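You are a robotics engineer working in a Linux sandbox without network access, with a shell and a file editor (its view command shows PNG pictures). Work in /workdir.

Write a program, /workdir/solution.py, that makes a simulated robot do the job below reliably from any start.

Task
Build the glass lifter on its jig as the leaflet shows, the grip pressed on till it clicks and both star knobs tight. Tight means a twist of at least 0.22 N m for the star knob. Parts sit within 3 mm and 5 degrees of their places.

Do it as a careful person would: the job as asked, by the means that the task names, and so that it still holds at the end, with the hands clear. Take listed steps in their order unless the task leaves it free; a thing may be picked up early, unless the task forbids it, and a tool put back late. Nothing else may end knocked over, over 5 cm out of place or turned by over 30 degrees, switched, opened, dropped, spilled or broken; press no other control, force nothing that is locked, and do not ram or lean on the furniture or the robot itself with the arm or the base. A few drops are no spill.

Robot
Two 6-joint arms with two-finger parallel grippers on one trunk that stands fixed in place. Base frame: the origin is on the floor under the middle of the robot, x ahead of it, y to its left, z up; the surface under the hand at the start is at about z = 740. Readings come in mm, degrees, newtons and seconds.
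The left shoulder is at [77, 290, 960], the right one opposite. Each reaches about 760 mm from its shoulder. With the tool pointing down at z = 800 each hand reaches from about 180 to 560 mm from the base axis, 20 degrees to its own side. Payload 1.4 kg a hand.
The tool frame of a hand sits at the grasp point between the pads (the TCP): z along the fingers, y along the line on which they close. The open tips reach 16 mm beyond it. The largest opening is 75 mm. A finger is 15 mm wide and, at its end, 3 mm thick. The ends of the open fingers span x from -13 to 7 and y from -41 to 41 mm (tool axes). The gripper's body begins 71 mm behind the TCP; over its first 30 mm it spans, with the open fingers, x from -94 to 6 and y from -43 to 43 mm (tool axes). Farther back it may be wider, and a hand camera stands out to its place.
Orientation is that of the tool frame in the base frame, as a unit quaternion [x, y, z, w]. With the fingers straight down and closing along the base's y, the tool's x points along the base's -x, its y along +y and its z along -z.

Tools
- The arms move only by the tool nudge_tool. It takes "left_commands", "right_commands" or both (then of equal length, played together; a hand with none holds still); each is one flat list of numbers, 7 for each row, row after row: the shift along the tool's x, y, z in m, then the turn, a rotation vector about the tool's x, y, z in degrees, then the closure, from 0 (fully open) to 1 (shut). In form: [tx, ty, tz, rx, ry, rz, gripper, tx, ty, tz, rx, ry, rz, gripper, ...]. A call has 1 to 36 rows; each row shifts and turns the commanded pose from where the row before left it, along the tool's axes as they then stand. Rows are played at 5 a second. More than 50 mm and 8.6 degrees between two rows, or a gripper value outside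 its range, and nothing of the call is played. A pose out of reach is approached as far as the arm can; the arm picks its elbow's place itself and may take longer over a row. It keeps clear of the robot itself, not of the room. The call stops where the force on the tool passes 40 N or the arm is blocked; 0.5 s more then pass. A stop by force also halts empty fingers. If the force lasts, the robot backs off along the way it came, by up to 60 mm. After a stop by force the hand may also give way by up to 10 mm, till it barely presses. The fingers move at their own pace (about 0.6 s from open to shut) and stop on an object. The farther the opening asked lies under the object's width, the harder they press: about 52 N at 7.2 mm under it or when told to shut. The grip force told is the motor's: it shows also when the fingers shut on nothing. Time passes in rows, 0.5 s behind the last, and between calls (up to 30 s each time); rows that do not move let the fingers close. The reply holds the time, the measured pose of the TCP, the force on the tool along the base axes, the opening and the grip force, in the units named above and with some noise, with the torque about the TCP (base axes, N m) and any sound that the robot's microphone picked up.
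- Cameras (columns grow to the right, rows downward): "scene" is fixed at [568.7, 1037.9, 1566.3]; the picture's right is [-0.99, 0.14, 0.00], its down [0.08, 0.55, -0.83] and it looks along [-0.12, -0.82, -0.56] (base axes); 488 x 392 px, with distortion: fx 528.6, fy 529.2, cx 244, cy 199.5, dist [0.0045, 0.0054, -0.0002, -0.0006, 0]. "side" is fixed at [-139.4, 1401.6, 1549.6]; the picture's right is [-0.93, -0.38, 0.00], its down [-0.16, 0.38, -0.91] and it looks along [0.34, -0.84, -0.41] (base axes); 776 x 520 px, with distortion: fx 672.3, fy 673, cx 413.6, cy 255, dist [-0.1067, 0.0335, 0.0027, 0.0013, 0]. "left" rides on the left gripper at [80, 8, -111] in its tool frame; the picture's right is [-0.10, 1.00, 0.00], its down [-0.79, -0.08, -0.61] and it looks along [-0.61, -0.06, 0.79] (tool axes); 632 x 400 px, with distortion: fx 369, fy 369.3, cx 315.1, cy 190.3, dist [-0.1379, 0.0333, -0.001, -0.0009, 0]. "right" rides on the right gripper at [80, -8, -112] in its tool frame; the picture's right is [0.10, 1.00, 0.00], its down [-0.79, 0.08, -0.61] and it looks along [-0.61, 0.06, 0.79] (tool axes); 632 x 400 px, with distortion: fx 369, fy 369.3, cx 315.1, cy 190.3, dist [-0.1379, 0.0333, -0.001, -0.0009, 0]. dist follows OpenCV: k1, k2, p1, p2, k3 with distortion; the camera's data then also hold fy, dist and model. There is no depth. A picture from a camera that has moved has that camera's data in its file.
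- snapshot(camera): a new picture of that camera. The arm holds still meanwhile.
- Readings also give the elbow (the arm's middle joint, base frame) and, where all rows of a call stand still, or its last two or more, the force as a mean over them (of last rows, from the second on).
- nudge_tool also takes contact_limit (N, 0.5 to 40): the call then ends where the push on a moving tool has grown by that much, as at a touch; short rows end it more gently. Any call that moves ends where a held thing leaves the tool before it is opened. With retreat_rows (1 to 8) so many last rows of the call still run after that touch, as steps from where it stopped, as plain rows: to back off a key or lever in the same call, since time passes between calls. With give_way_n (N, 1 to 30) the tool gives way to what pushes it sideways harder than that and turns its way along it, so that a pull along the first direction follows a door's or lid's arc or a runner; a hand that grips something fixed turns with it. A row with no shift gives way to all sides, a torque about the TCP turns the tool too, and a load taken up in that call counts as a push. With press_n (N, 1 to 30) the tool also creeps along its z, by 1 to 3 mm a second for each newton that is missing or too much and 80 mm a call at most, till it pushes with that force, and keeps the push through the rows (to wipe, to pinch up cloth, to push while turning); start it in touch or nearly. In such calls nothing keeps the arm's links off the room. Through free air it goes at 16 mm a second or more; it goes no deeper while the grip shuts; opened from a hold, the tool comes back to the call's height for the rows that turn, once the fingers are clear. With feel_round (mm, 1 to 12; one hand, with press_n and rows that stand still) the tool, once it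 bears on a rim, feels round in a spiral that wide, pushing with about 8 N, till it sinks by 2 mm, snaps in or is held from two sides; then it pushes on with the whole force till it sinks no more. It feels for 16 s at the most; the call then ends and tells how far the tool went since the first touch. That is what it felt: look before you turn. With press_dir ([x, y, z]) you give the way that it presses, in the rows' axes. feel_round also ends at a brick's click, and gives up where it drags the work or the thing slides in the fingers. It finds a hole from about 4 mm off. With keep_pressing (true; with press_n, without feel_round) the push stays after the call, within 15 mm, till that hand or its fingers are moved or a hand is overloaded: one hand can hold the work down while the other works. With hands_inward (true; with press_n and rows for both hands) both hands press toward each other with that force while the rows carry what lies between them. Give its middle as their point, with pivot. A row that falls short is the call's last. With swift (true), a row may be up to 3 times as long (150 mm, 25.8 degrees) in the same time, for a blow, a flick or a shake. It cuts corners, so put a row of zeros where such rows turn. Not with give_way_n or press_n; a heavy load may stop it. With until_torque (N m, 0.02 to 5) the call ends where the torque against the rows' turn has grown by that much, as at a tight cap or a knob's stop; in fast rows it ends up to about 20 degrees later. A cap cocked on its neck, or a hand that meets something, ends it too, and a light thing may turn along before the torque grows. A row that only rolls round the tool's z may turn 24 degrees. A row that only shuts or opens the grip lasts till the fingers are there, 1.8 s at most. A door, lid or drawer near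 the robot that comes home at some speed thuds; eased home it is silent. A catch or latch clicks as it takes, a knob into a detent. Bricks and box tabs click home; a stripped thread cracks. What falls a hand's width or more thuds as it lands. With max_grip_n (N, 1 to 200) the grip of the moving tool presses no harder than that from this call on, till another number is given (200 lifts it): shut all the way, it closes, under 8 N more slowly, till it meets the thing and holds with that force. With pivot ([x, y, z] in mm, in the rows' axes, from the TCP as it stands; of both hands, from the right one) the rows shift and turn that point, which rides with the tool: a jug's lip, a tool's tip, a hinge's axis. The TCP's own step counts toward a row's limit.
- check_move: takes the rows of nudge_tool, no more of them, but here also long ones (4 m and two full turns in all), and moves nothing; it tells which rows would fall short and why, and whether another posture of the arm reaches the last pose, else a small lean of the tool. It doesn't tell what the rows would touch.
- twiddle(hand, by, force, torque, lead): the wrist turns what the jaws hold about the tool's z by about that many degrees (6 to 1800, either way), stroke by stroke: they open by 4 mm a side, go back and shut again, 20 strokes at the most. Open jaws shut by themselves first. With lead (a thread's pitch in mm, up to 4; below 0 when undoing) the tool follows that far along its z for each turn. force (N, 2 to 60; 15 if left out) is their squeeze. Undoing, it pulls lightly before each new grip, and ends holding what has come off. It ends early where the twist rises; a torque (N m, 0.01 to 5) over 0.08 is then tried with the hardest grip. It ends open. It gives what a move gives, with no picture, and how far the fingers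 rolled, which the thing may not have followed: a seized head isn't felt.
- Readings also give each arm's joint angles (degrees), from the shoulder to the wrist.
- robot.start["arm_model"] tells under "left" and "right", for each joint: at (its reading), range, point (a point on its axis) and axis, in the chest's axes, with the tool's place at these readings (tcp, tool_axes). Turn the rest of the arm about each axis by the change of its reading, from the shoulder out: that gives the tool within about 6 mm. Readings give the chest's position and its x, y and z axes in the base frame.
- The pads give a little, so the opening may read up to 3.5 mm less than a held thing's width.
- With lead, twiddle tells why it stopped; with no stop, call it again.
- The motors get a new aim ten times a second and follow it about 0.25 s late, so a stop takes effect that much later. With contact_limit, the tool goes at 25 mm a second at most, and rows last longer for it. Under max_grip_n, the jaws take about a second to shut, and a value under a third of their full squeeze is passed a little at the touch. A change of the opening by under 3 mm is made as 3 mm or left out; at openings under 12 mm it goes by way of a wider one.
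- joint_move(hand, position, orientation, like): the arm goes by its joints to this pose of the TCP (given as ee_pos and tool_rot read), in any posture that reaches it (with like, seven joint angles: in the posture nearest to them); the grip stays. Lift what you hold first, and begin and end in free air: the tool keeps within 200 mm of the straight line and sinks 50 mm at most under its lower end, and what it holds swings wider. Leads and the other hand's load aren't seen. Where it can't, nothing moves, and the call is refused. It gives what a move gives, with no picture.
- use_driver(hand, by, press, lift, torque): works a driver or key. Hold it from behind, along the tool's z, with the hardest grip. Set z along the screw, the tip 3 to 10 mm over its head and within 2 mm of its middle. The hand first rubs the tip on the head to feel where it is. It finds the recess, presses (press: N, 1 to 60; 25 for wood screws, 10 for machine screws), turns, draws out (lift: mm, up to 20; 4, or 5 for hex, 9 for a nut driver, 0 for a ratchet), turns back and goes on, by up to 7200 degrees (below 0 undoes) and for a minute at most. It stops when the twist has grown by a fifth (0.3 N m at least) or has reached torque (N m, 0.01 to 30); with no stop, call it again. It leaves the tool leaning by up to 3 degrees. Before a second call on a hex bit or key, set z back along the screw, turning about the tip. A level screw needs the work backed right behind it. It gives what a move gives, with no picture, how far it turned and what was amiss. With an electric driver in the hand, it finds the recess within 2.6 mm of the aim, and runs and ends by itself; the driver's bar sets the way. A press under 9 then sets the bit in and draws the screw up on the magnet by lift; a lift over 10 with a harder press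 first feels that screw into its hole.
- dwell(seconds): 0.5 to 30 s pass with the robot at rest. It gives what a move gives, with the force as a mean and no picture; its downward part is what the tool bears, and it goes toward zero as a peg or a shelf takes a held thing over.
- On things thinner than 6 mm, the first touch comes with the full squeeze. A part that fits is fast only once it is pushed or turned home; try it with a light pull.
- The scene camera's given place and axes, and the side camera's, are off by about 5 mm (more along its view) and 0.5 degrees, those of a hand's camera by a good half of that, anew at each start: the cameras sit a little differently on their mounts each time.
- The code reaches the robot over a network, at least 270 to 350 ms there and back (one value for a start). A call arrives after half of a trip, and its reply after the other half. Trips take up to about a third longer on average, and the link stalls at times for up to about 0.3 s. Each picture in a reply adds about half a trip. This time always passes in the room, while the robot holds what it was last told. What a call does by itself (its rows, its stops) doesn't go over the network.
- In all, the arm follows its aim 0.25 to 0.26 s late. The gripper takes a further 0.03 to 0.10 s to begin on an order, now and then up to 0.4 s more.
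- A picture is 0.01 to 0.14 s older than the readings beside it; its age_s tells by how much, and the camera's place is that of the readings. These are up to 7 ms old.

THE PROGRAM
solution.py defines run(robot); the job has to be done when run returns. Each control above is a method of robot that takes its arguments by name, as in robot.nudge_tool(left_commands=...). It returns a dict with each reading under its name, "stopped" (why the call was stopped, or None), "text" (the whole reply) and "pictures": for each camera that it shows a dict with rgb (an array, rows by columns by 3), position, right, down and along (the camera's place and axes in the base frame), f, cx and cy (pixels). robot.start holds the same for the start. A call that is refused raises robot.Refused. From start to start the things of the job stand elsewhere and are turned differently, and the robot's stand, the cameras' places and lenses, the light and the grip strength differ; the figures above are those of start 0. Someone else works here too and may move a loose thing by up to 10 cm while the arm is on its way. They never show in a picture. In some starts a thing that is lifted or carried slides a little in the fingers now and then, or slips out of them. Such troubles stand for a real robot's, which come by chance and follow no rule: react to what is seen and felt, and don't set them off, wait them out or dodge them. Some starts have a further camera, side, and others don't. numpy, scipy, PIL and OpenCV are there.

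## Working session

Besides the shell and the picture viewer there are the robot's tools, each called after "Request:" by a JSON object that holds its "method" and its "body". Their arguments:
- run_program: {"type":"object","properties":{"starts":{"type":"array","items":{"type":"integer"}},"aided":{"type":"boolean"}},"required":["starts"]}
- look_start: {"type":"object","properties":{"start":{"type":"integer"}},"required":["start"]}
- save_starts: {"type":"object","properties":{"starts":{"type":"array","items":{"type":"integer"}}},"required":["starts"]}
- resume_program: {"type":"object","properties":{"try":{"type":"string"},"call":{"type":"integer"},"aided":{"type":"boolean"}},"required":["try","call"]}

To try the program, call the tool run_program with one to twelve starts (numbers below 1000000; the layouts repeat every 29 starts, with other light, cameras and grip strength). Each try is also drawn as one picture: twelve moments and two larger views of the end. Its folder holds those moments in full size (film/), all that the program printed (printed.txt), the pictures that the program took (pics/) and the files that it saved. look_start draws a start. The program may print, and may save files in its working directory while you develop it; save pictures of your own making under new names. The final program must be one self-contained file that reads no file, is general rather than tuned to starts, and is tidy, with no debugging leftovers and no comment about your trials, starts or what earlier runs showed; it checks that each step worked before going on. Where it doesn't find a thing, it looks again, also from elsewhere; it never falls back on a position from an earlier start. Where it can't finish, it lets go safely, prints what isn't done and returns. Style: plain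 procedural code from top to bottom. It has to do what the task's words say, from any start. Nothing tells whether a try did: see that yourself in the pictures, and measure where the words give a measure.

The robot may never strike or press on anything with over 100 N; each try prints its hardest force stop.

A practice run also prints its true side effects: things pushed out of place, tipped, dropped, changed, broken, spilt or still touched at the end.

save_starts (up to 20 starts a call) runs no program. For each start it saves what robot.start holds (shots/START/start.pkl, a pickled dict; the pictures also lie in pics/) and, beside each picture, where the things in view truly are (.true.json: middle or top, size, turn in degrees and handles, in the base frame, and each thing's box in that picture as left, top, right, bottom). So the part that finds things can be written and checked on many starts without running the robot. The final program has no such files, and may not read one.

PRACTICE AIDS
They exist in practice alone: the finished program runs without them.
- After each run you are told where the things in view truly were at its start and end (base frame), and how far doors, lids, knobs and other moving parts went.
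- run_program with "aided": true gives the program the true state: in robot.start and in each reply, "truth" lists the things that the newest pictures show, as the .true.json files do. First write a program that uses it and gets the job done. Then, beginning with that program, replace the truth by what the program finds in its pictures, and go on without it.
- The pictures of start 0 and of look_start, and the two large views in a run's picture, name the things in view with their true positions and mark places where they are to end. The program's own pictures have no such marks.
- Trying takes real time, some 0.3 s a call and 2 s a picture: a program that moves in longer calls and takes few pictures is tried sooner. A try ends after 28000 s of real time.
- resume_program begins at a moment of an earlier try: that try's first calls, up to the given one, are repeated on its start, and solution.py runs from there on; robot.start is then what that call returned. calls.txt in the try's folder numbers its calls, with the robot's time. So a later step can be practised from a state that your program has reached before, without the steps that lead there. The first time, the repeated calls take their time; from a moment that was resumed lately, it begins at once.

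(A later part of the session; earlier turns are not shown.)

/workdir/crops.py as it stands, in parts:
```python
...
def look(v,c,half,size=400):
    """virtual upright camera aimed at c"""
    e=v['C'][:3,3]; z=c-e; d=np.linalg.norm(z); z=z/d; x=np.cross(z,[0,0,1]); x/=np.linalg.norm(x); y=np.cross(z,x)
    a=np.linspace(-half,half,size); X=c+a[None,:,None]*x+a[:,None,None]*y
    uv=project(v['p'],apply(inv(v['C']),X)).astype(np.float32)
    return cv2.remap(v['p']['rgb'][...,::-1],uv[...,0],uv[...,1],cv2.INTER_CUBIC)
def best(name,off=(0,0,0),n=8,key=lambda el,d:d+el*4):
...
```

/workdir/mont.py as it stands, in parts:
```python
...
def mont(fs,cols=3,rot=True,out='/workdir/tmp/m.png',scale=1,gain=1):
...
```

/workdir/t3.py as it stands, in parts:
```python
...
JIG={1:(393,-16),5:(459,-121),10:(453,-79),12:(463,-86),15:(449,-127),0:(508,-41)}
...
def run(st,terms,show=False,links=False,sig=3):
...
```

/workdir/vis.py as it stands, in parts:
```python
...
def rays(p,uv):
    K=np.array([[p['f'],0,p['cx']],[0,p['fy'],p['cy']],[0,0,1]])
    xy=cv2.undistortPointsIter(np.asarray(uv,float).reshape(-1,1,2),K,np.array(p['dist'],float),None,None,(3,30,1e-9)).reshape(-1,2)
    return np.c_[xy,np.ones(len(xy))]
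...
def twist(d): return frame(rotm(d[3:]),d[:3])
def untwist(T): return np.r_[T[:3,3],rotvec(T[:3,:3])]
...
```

View /workdir/tmp/m.png

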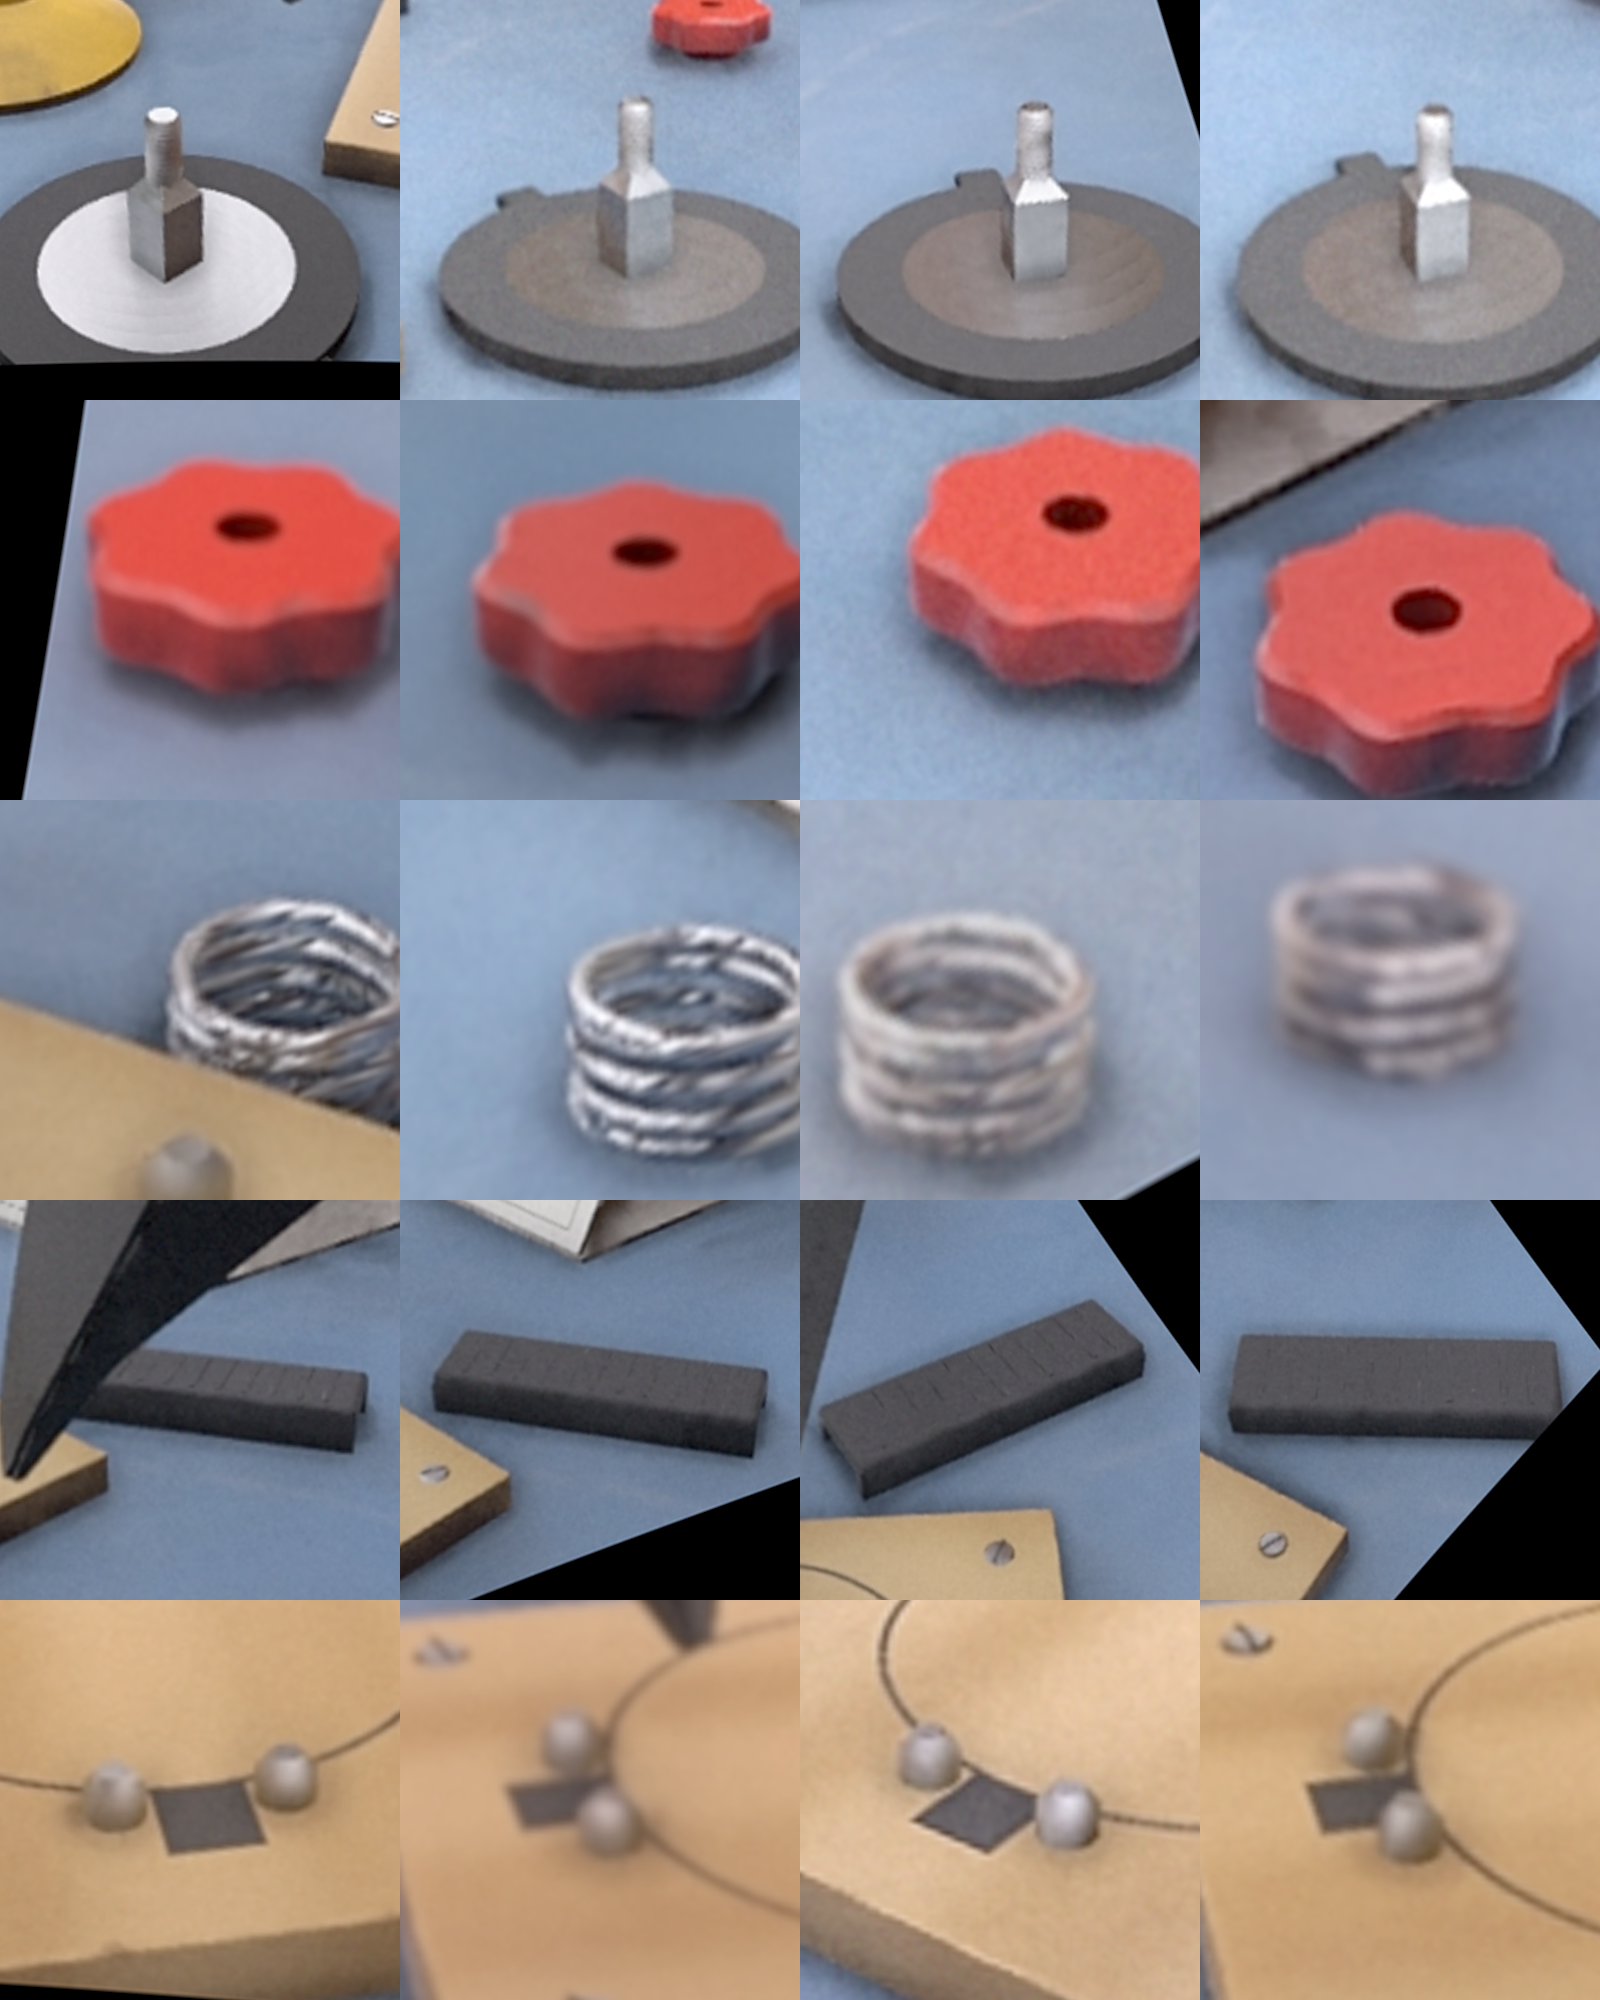

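```bash
cd /workdir; python - <<'EOF'
exec(open('crops.py').read().split('if __name__')[0])
ims=[look(v,c,75,600) for _,v,c in best('body',(100,0,0),n=3)+best('body',(-100,0,0),n=3)]+[look(v,c,75,600) for _,v,c in best('body',(100,0,0),n=3,key=lambda el,d:d-el)]
mont(ims,3,False,gain=1.2)
EOF
```

```text
(no output)
```

View /workdir/tmp/m.png

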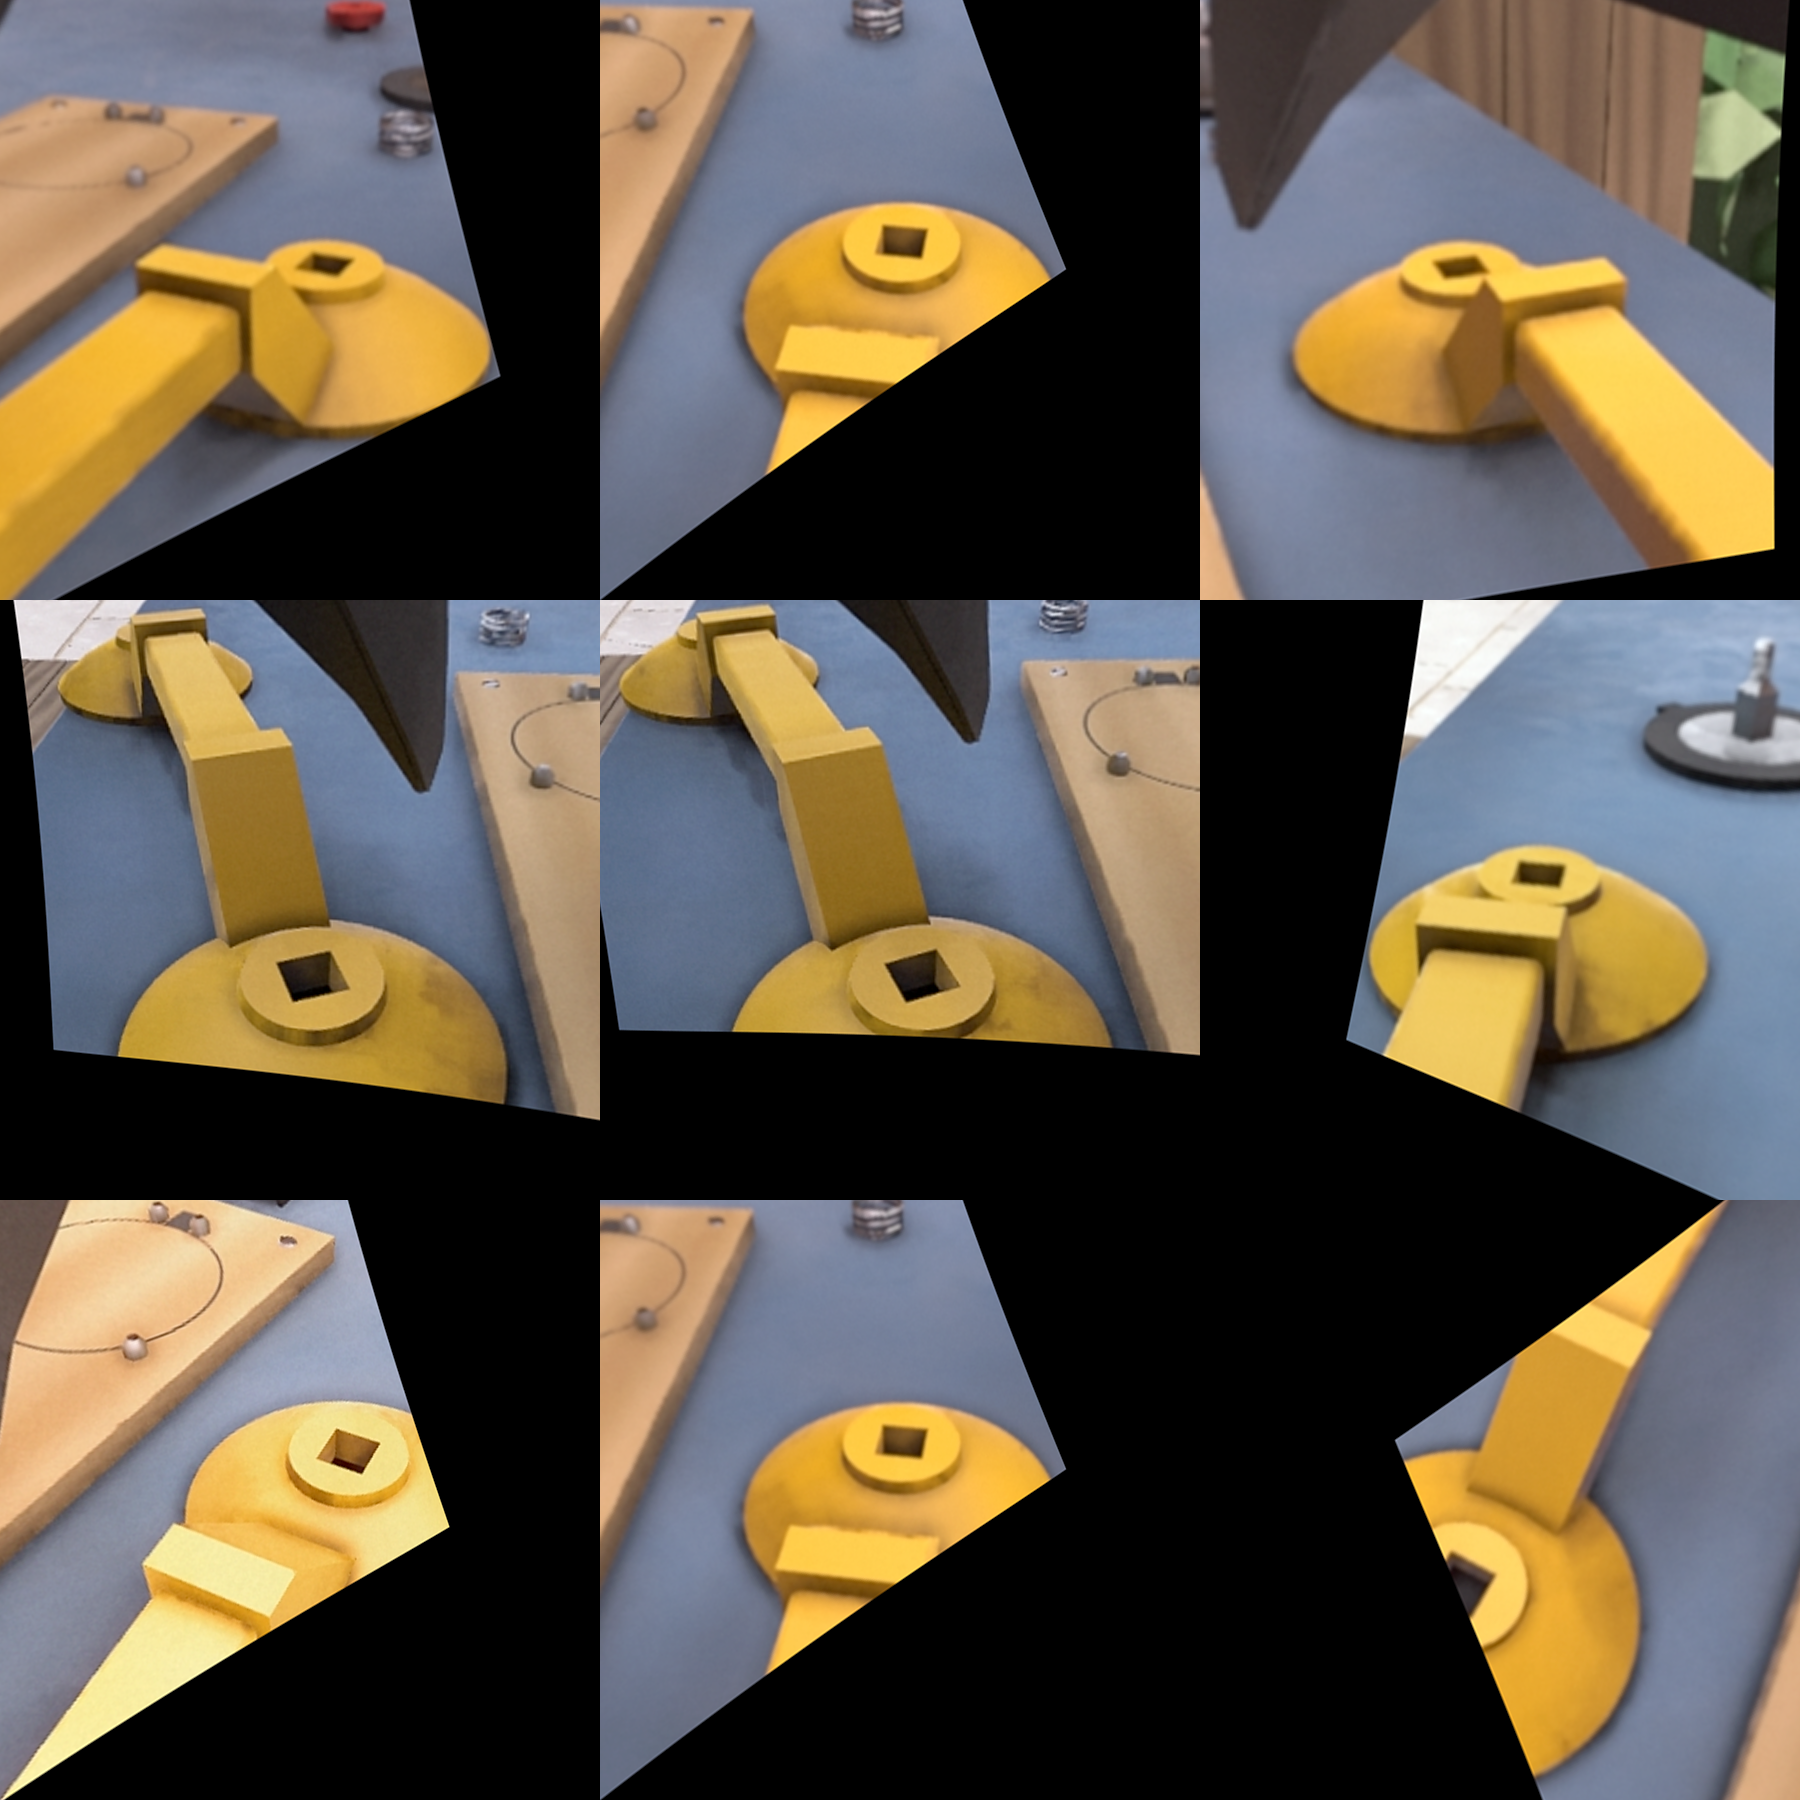

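```bash
cd /workdir; python - <<'EOF'
exec(open('crops.py').read().split('if __name__')[0])
ims=[]
for st in(12,):
  for w in(75,0):
    vs=[v for v in V if v['st']==st and v['h']=='left' and abs(v['w']-w)<3]
    im=np.median([v['p']['rgb'] for v in vs],0).astype(np.uint8)[...,::-1]
    sd=np.std([v['p']['rgb'].astype(float) for v in vs],0).mean(2)
    im=cv2.resize(im,None,fx=3,fy=3,interpolation=cv2.INTER_CUBIC); im=(255*(im/255.)**.6).astype(np.uint8); ims.append(im[300:])
    print(len(vs),vs[0]['w'])
mont(ims,1,True)
EOF
```

```text
26 75.0
8 0.0
```

View /workdir/tmp/m.png

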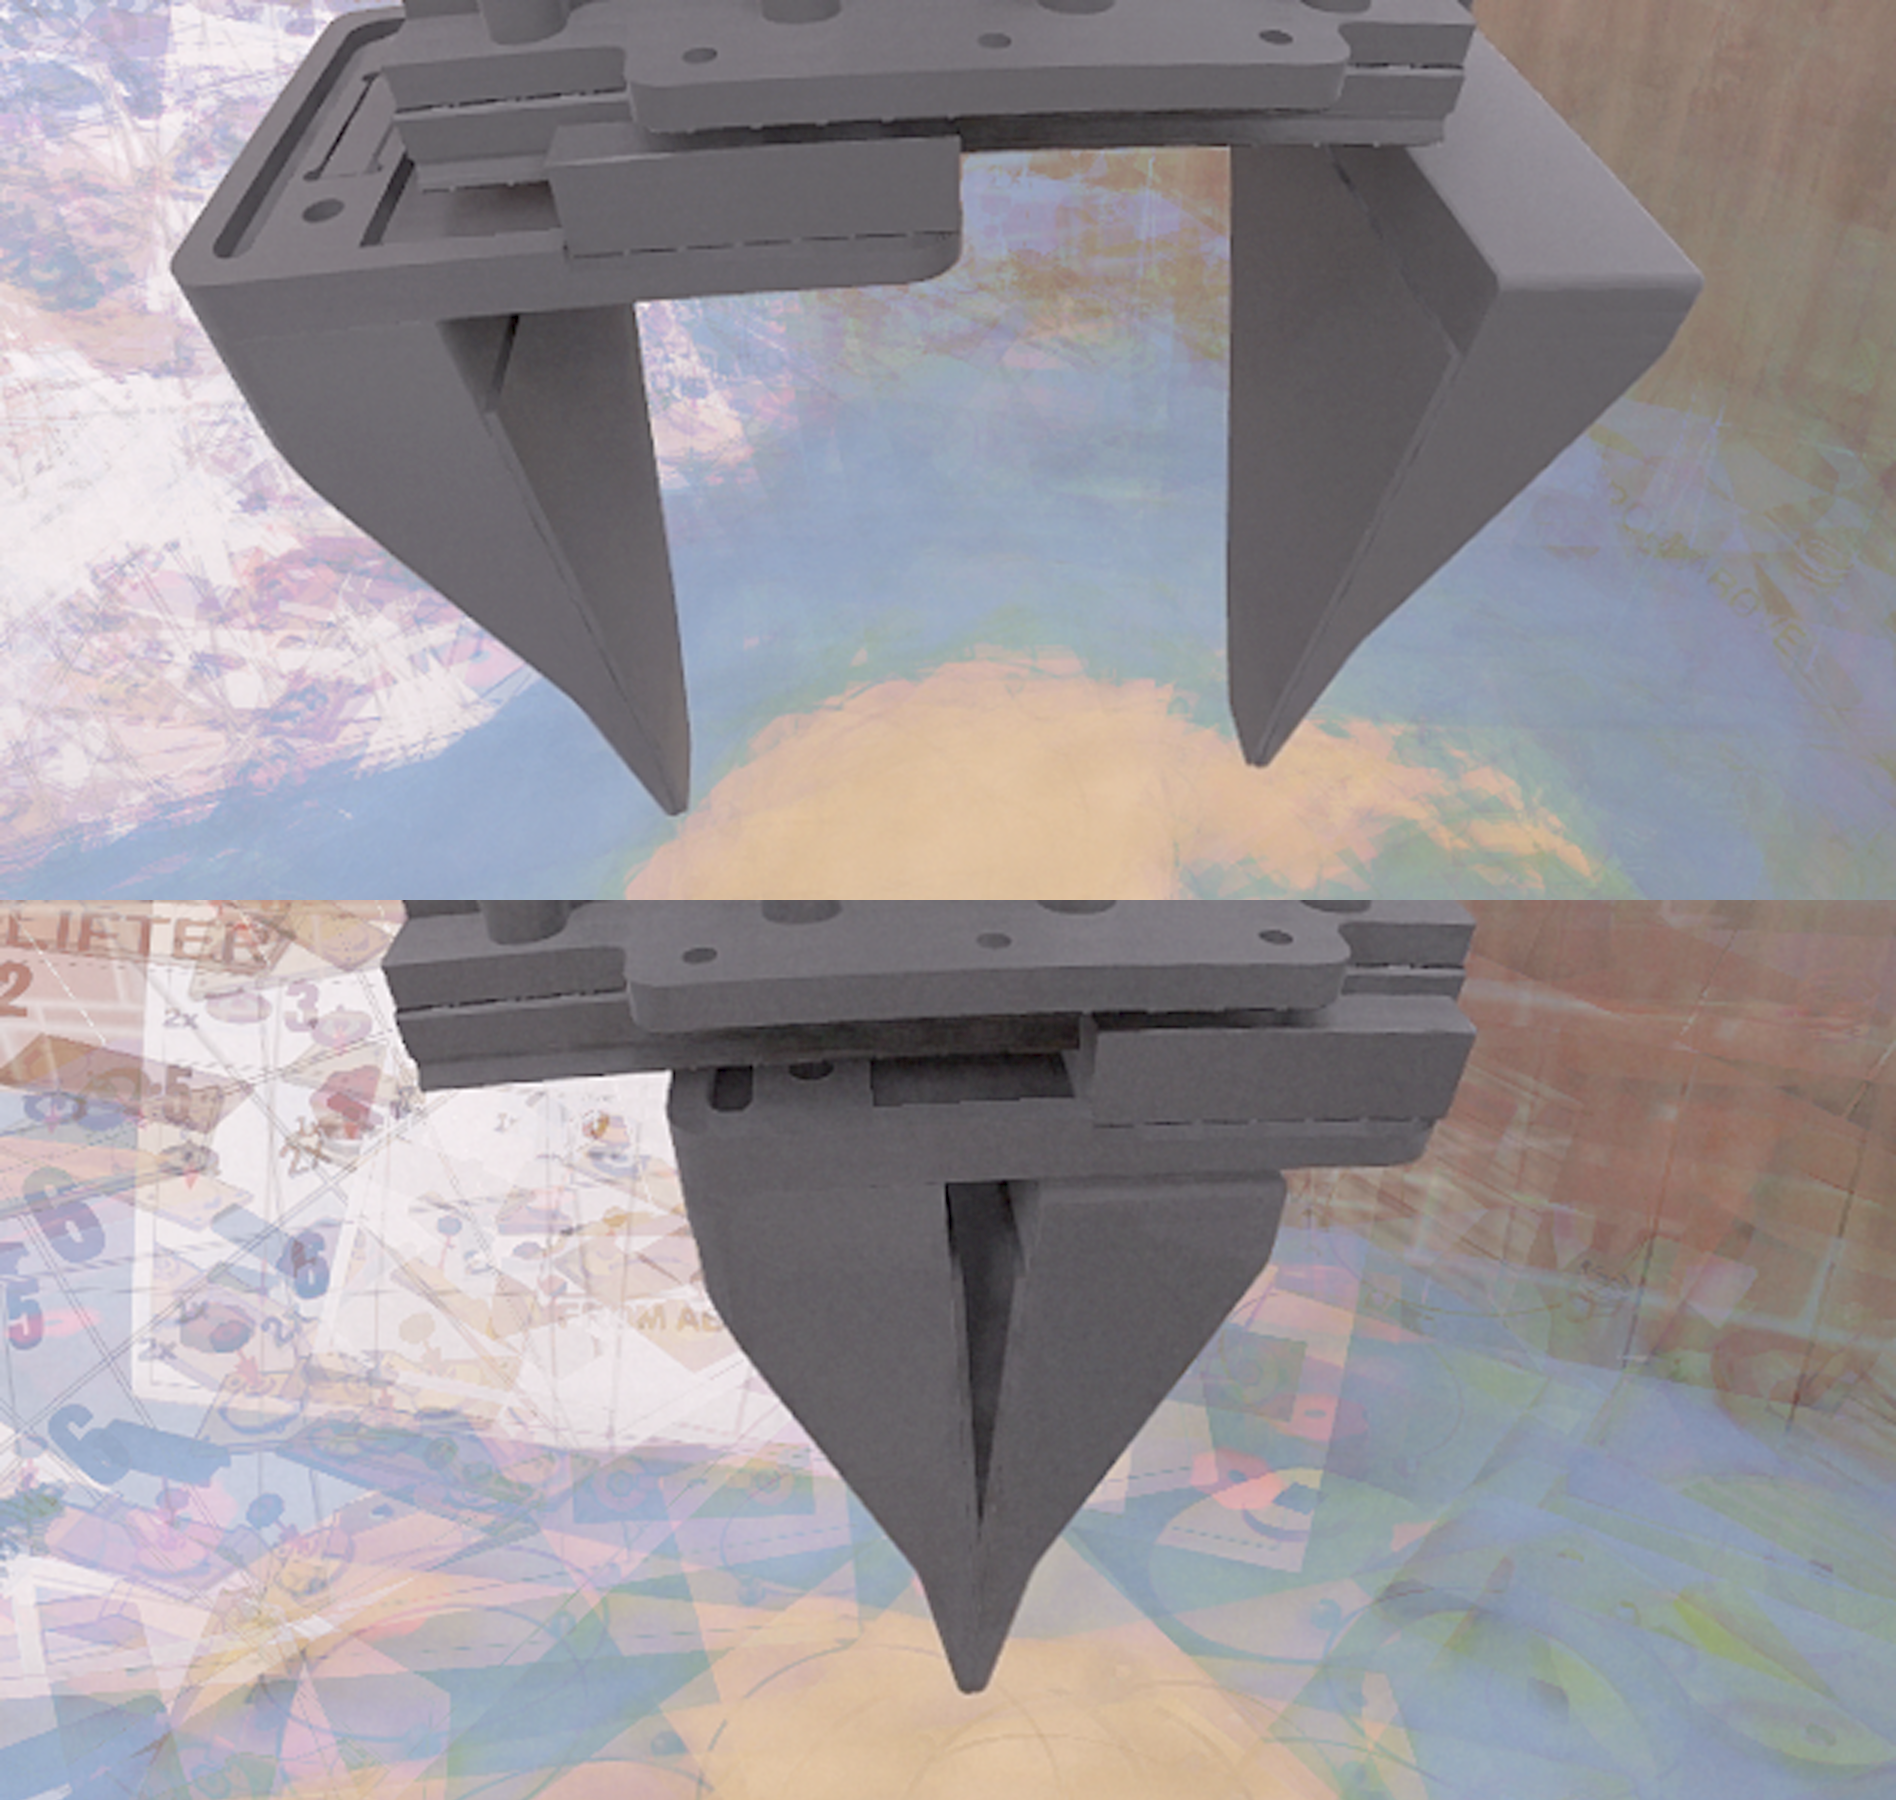

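```bash
cd /workdir; cat > t5.py <<'EOF'
exec(open('t3.py').read().split("if __name__")[0])
V=pickle.load(open('tmp/views.pkl','rb')); MM={}
for st in JIG:
    x=run(st,[lambda o:o['g'],lambda o:o['dir']])
    for h,k in(('left',4),('right',28)):
        o=[o for o in O if o['st']==st and o['h']==h][0]; MM[st,h]=o['M']@twist(x[k+6:k+12]); print(st,h,untwist(inv(MOUNT[h])@o['M']),untwist(inv(MOUNT[h])@MM[st,h]))
pickle.dump(MM,open('tmp/mounts.pkl','wb'))
p=[v for v in V if v['st']==12 and v['h']=='left'][0]['p']; M=MM[12,'left']
def ray(X,Y):
    return M[:3,:3]@rays(p,[((1895-X+.5)/3-.5,(899-Y+300+.5)/3-.5)])[0]
def stereo(a,b,dy):
    A=np.c_[ray(*a),-ray(*b)]; s=np.linalg.lstsq(A,[0,dy,0],rcond=None)[0]; return M[:3,3]+s[1]*ray(*b)
for n,a,b,dy in(('tipo',(670,810),(958,790),37.5),('bend',(573,697),(918,668),37.5),('C',(290,470),(722,418),37.5),('D',(172,268),(668,190),37.5),
   ('tipo',(1268,763),(988,790),-37.5),('bend',(1362,645),(1035,665),-37.5),('C',(1660,355),(1272,360),-37.5),('D',(1700,280),(1287,280),-37.5),('rackend',(962,232),(1447,217),37.5),('rackb',(905,283),(1400,263),37.5)): print(n,stereo(a,b,dy))
def ony(a,y):
    d=ray(*a); return M[:3,3]+d*(y-M[1,3])/d[1]
for a in((686,812),(690,735),(680,610),(660,450),(634,303)): print(ony(a,37.5))
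for a in((1247,764),(1229,700),(1228,550),(1230,350),(1231,150)): print(ony(a,-37.5))
EOF
python t5.py
```

```text
1 rms [1.16 0.82 0.69 0.16 0.18 0.16] med [0.5  0.37 0.36 0.08 0.08 0.1 ] jig [ 14.47 -11.69   0.44   0.65]
1 left [ 0.05 -0.61 -0.62 -0.02 -0.01 -0.12] [-0.33 -1.24  1.46  0.18  0.04  0.04]
1 right [-0.79 -0.59 -0.25 -0.07 -0.06 -0.09] [ 1.63 -2.79  0.68 -0.29  0.12 -0.23]
5 rms [0.88 0.72 0.78 0.16 0.15 0.18] med [0.53 0.54 0.49 0.1  0.09 0.1 ] jig [  1.24 -14.51   2.83  -1.14]
5 left [ 0.43  0.13  0.47  0.03 -0.01  0.02] [ 1.53  0.58 -1.67 -0.13  0.37  0.26]
5 right [-0.11  0.44  0.64 -0.04  0.07 -0.03] [-0.23 -1.34  0.7   0.16  0.13  0.04]
10 rms [0.88 1.08 0.75 0.18 0.17 0.16] med [0.62 0.53 0.53 0.12 0.11 0.12] jig [ 4.46 -6.14 -0.23 -0.31]
10 left [ 0.8  -0.09 -0.3   0.04  0.09 -0.11] [-1.58 -1.25  3.43 -0.09  0.    0.06]
10 right [-0.37  0.4   0.8  -0.03  0.11 -0.18] [ 0.08 -2.34 -1.89 -0.39  0.07 -0.32]
12 rms [0.88 0.65 0.6  0.13 0.13 0.17] med [0.53 0.39 0.47 0.08 0.08 0.13] jig [-11.12  -2.48   0.9   -0.84]
12 left [-0.2  -0.02 -0.38 -0.   -0.04  0.01] [ 2.49  0.91  1.7  -0.19 -0.14 -0.13]
12 right [ 0.28  0.11  0.06 -0.01  0.04 -0.06] [ 2.08 -2.64  5.   -0.09  0.   -0.43]
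15 rms [0.81 0.83 0.71 0.18 0.12 0.16] med [0.53 0.63 0.42 0.09 0.07 0.13] jig [ 1.21 -6.88 -0.52 -0.37]
15 left [ 0.97  0.17  0.1  -0.06  0.03  0.01] [-4.74 -1.25  0.87 -0.21  0.06  0.56]
15 right [ 0.54  0.05  0.75 -0.02 -0.01 -0.05] [-0.54 -1.09  3.64 -0.17 -0.04 -0.07]
0 rms [0.63 0.79 0.6  0.14 0.12 0.1 ] med [0.45 0.42 0.41 0.1  0.07 0.06] jig [-0.33  2.4   1.52 -0.88]
0 left [-0.53  0.65  0.06 -0.09 -0.01  0.08] [ 1.16 -4.11  3.76 -0.33  0.29  0.  ]
0 right [-0.38 -0.81  0.1  -0.21  0.02 -0.08] [-1.73  2.21 -2.83 -0.42  0.07  0.05]
tipo [ 6.83  1.49 15.57]
bend [  7.88   6.25 -13.66]
C [  6.7   21.93 -49.65]
D [  5.32  22.86 -70.05]
tipo [ 7.83 -2.29 14.46]
bend [  8.45  -6.5  -13.32]
C [  6.87 -24.54 -52.58]
D [  7.51 -23.67 -61.1 ]
rackend [  7.49 -35.42 -66.56]
rackb [ 10.42 -31.01 -64.44]
[ 5.35 37.5  18.31]
[-6.91 37.5  18.58]
[-20.44  37.5    7.62]
[-32.97  37.5  -10.83]
[-38.82  37.5  -30.2 ]
[  6.62 -37.5   15.89]
[ -3.55 -37.5   15.53]
[-17.07 -37.5   -0.63]
[-32.36 -37.5  -22.35]
[-46.16 -37.5  -42.91]
```

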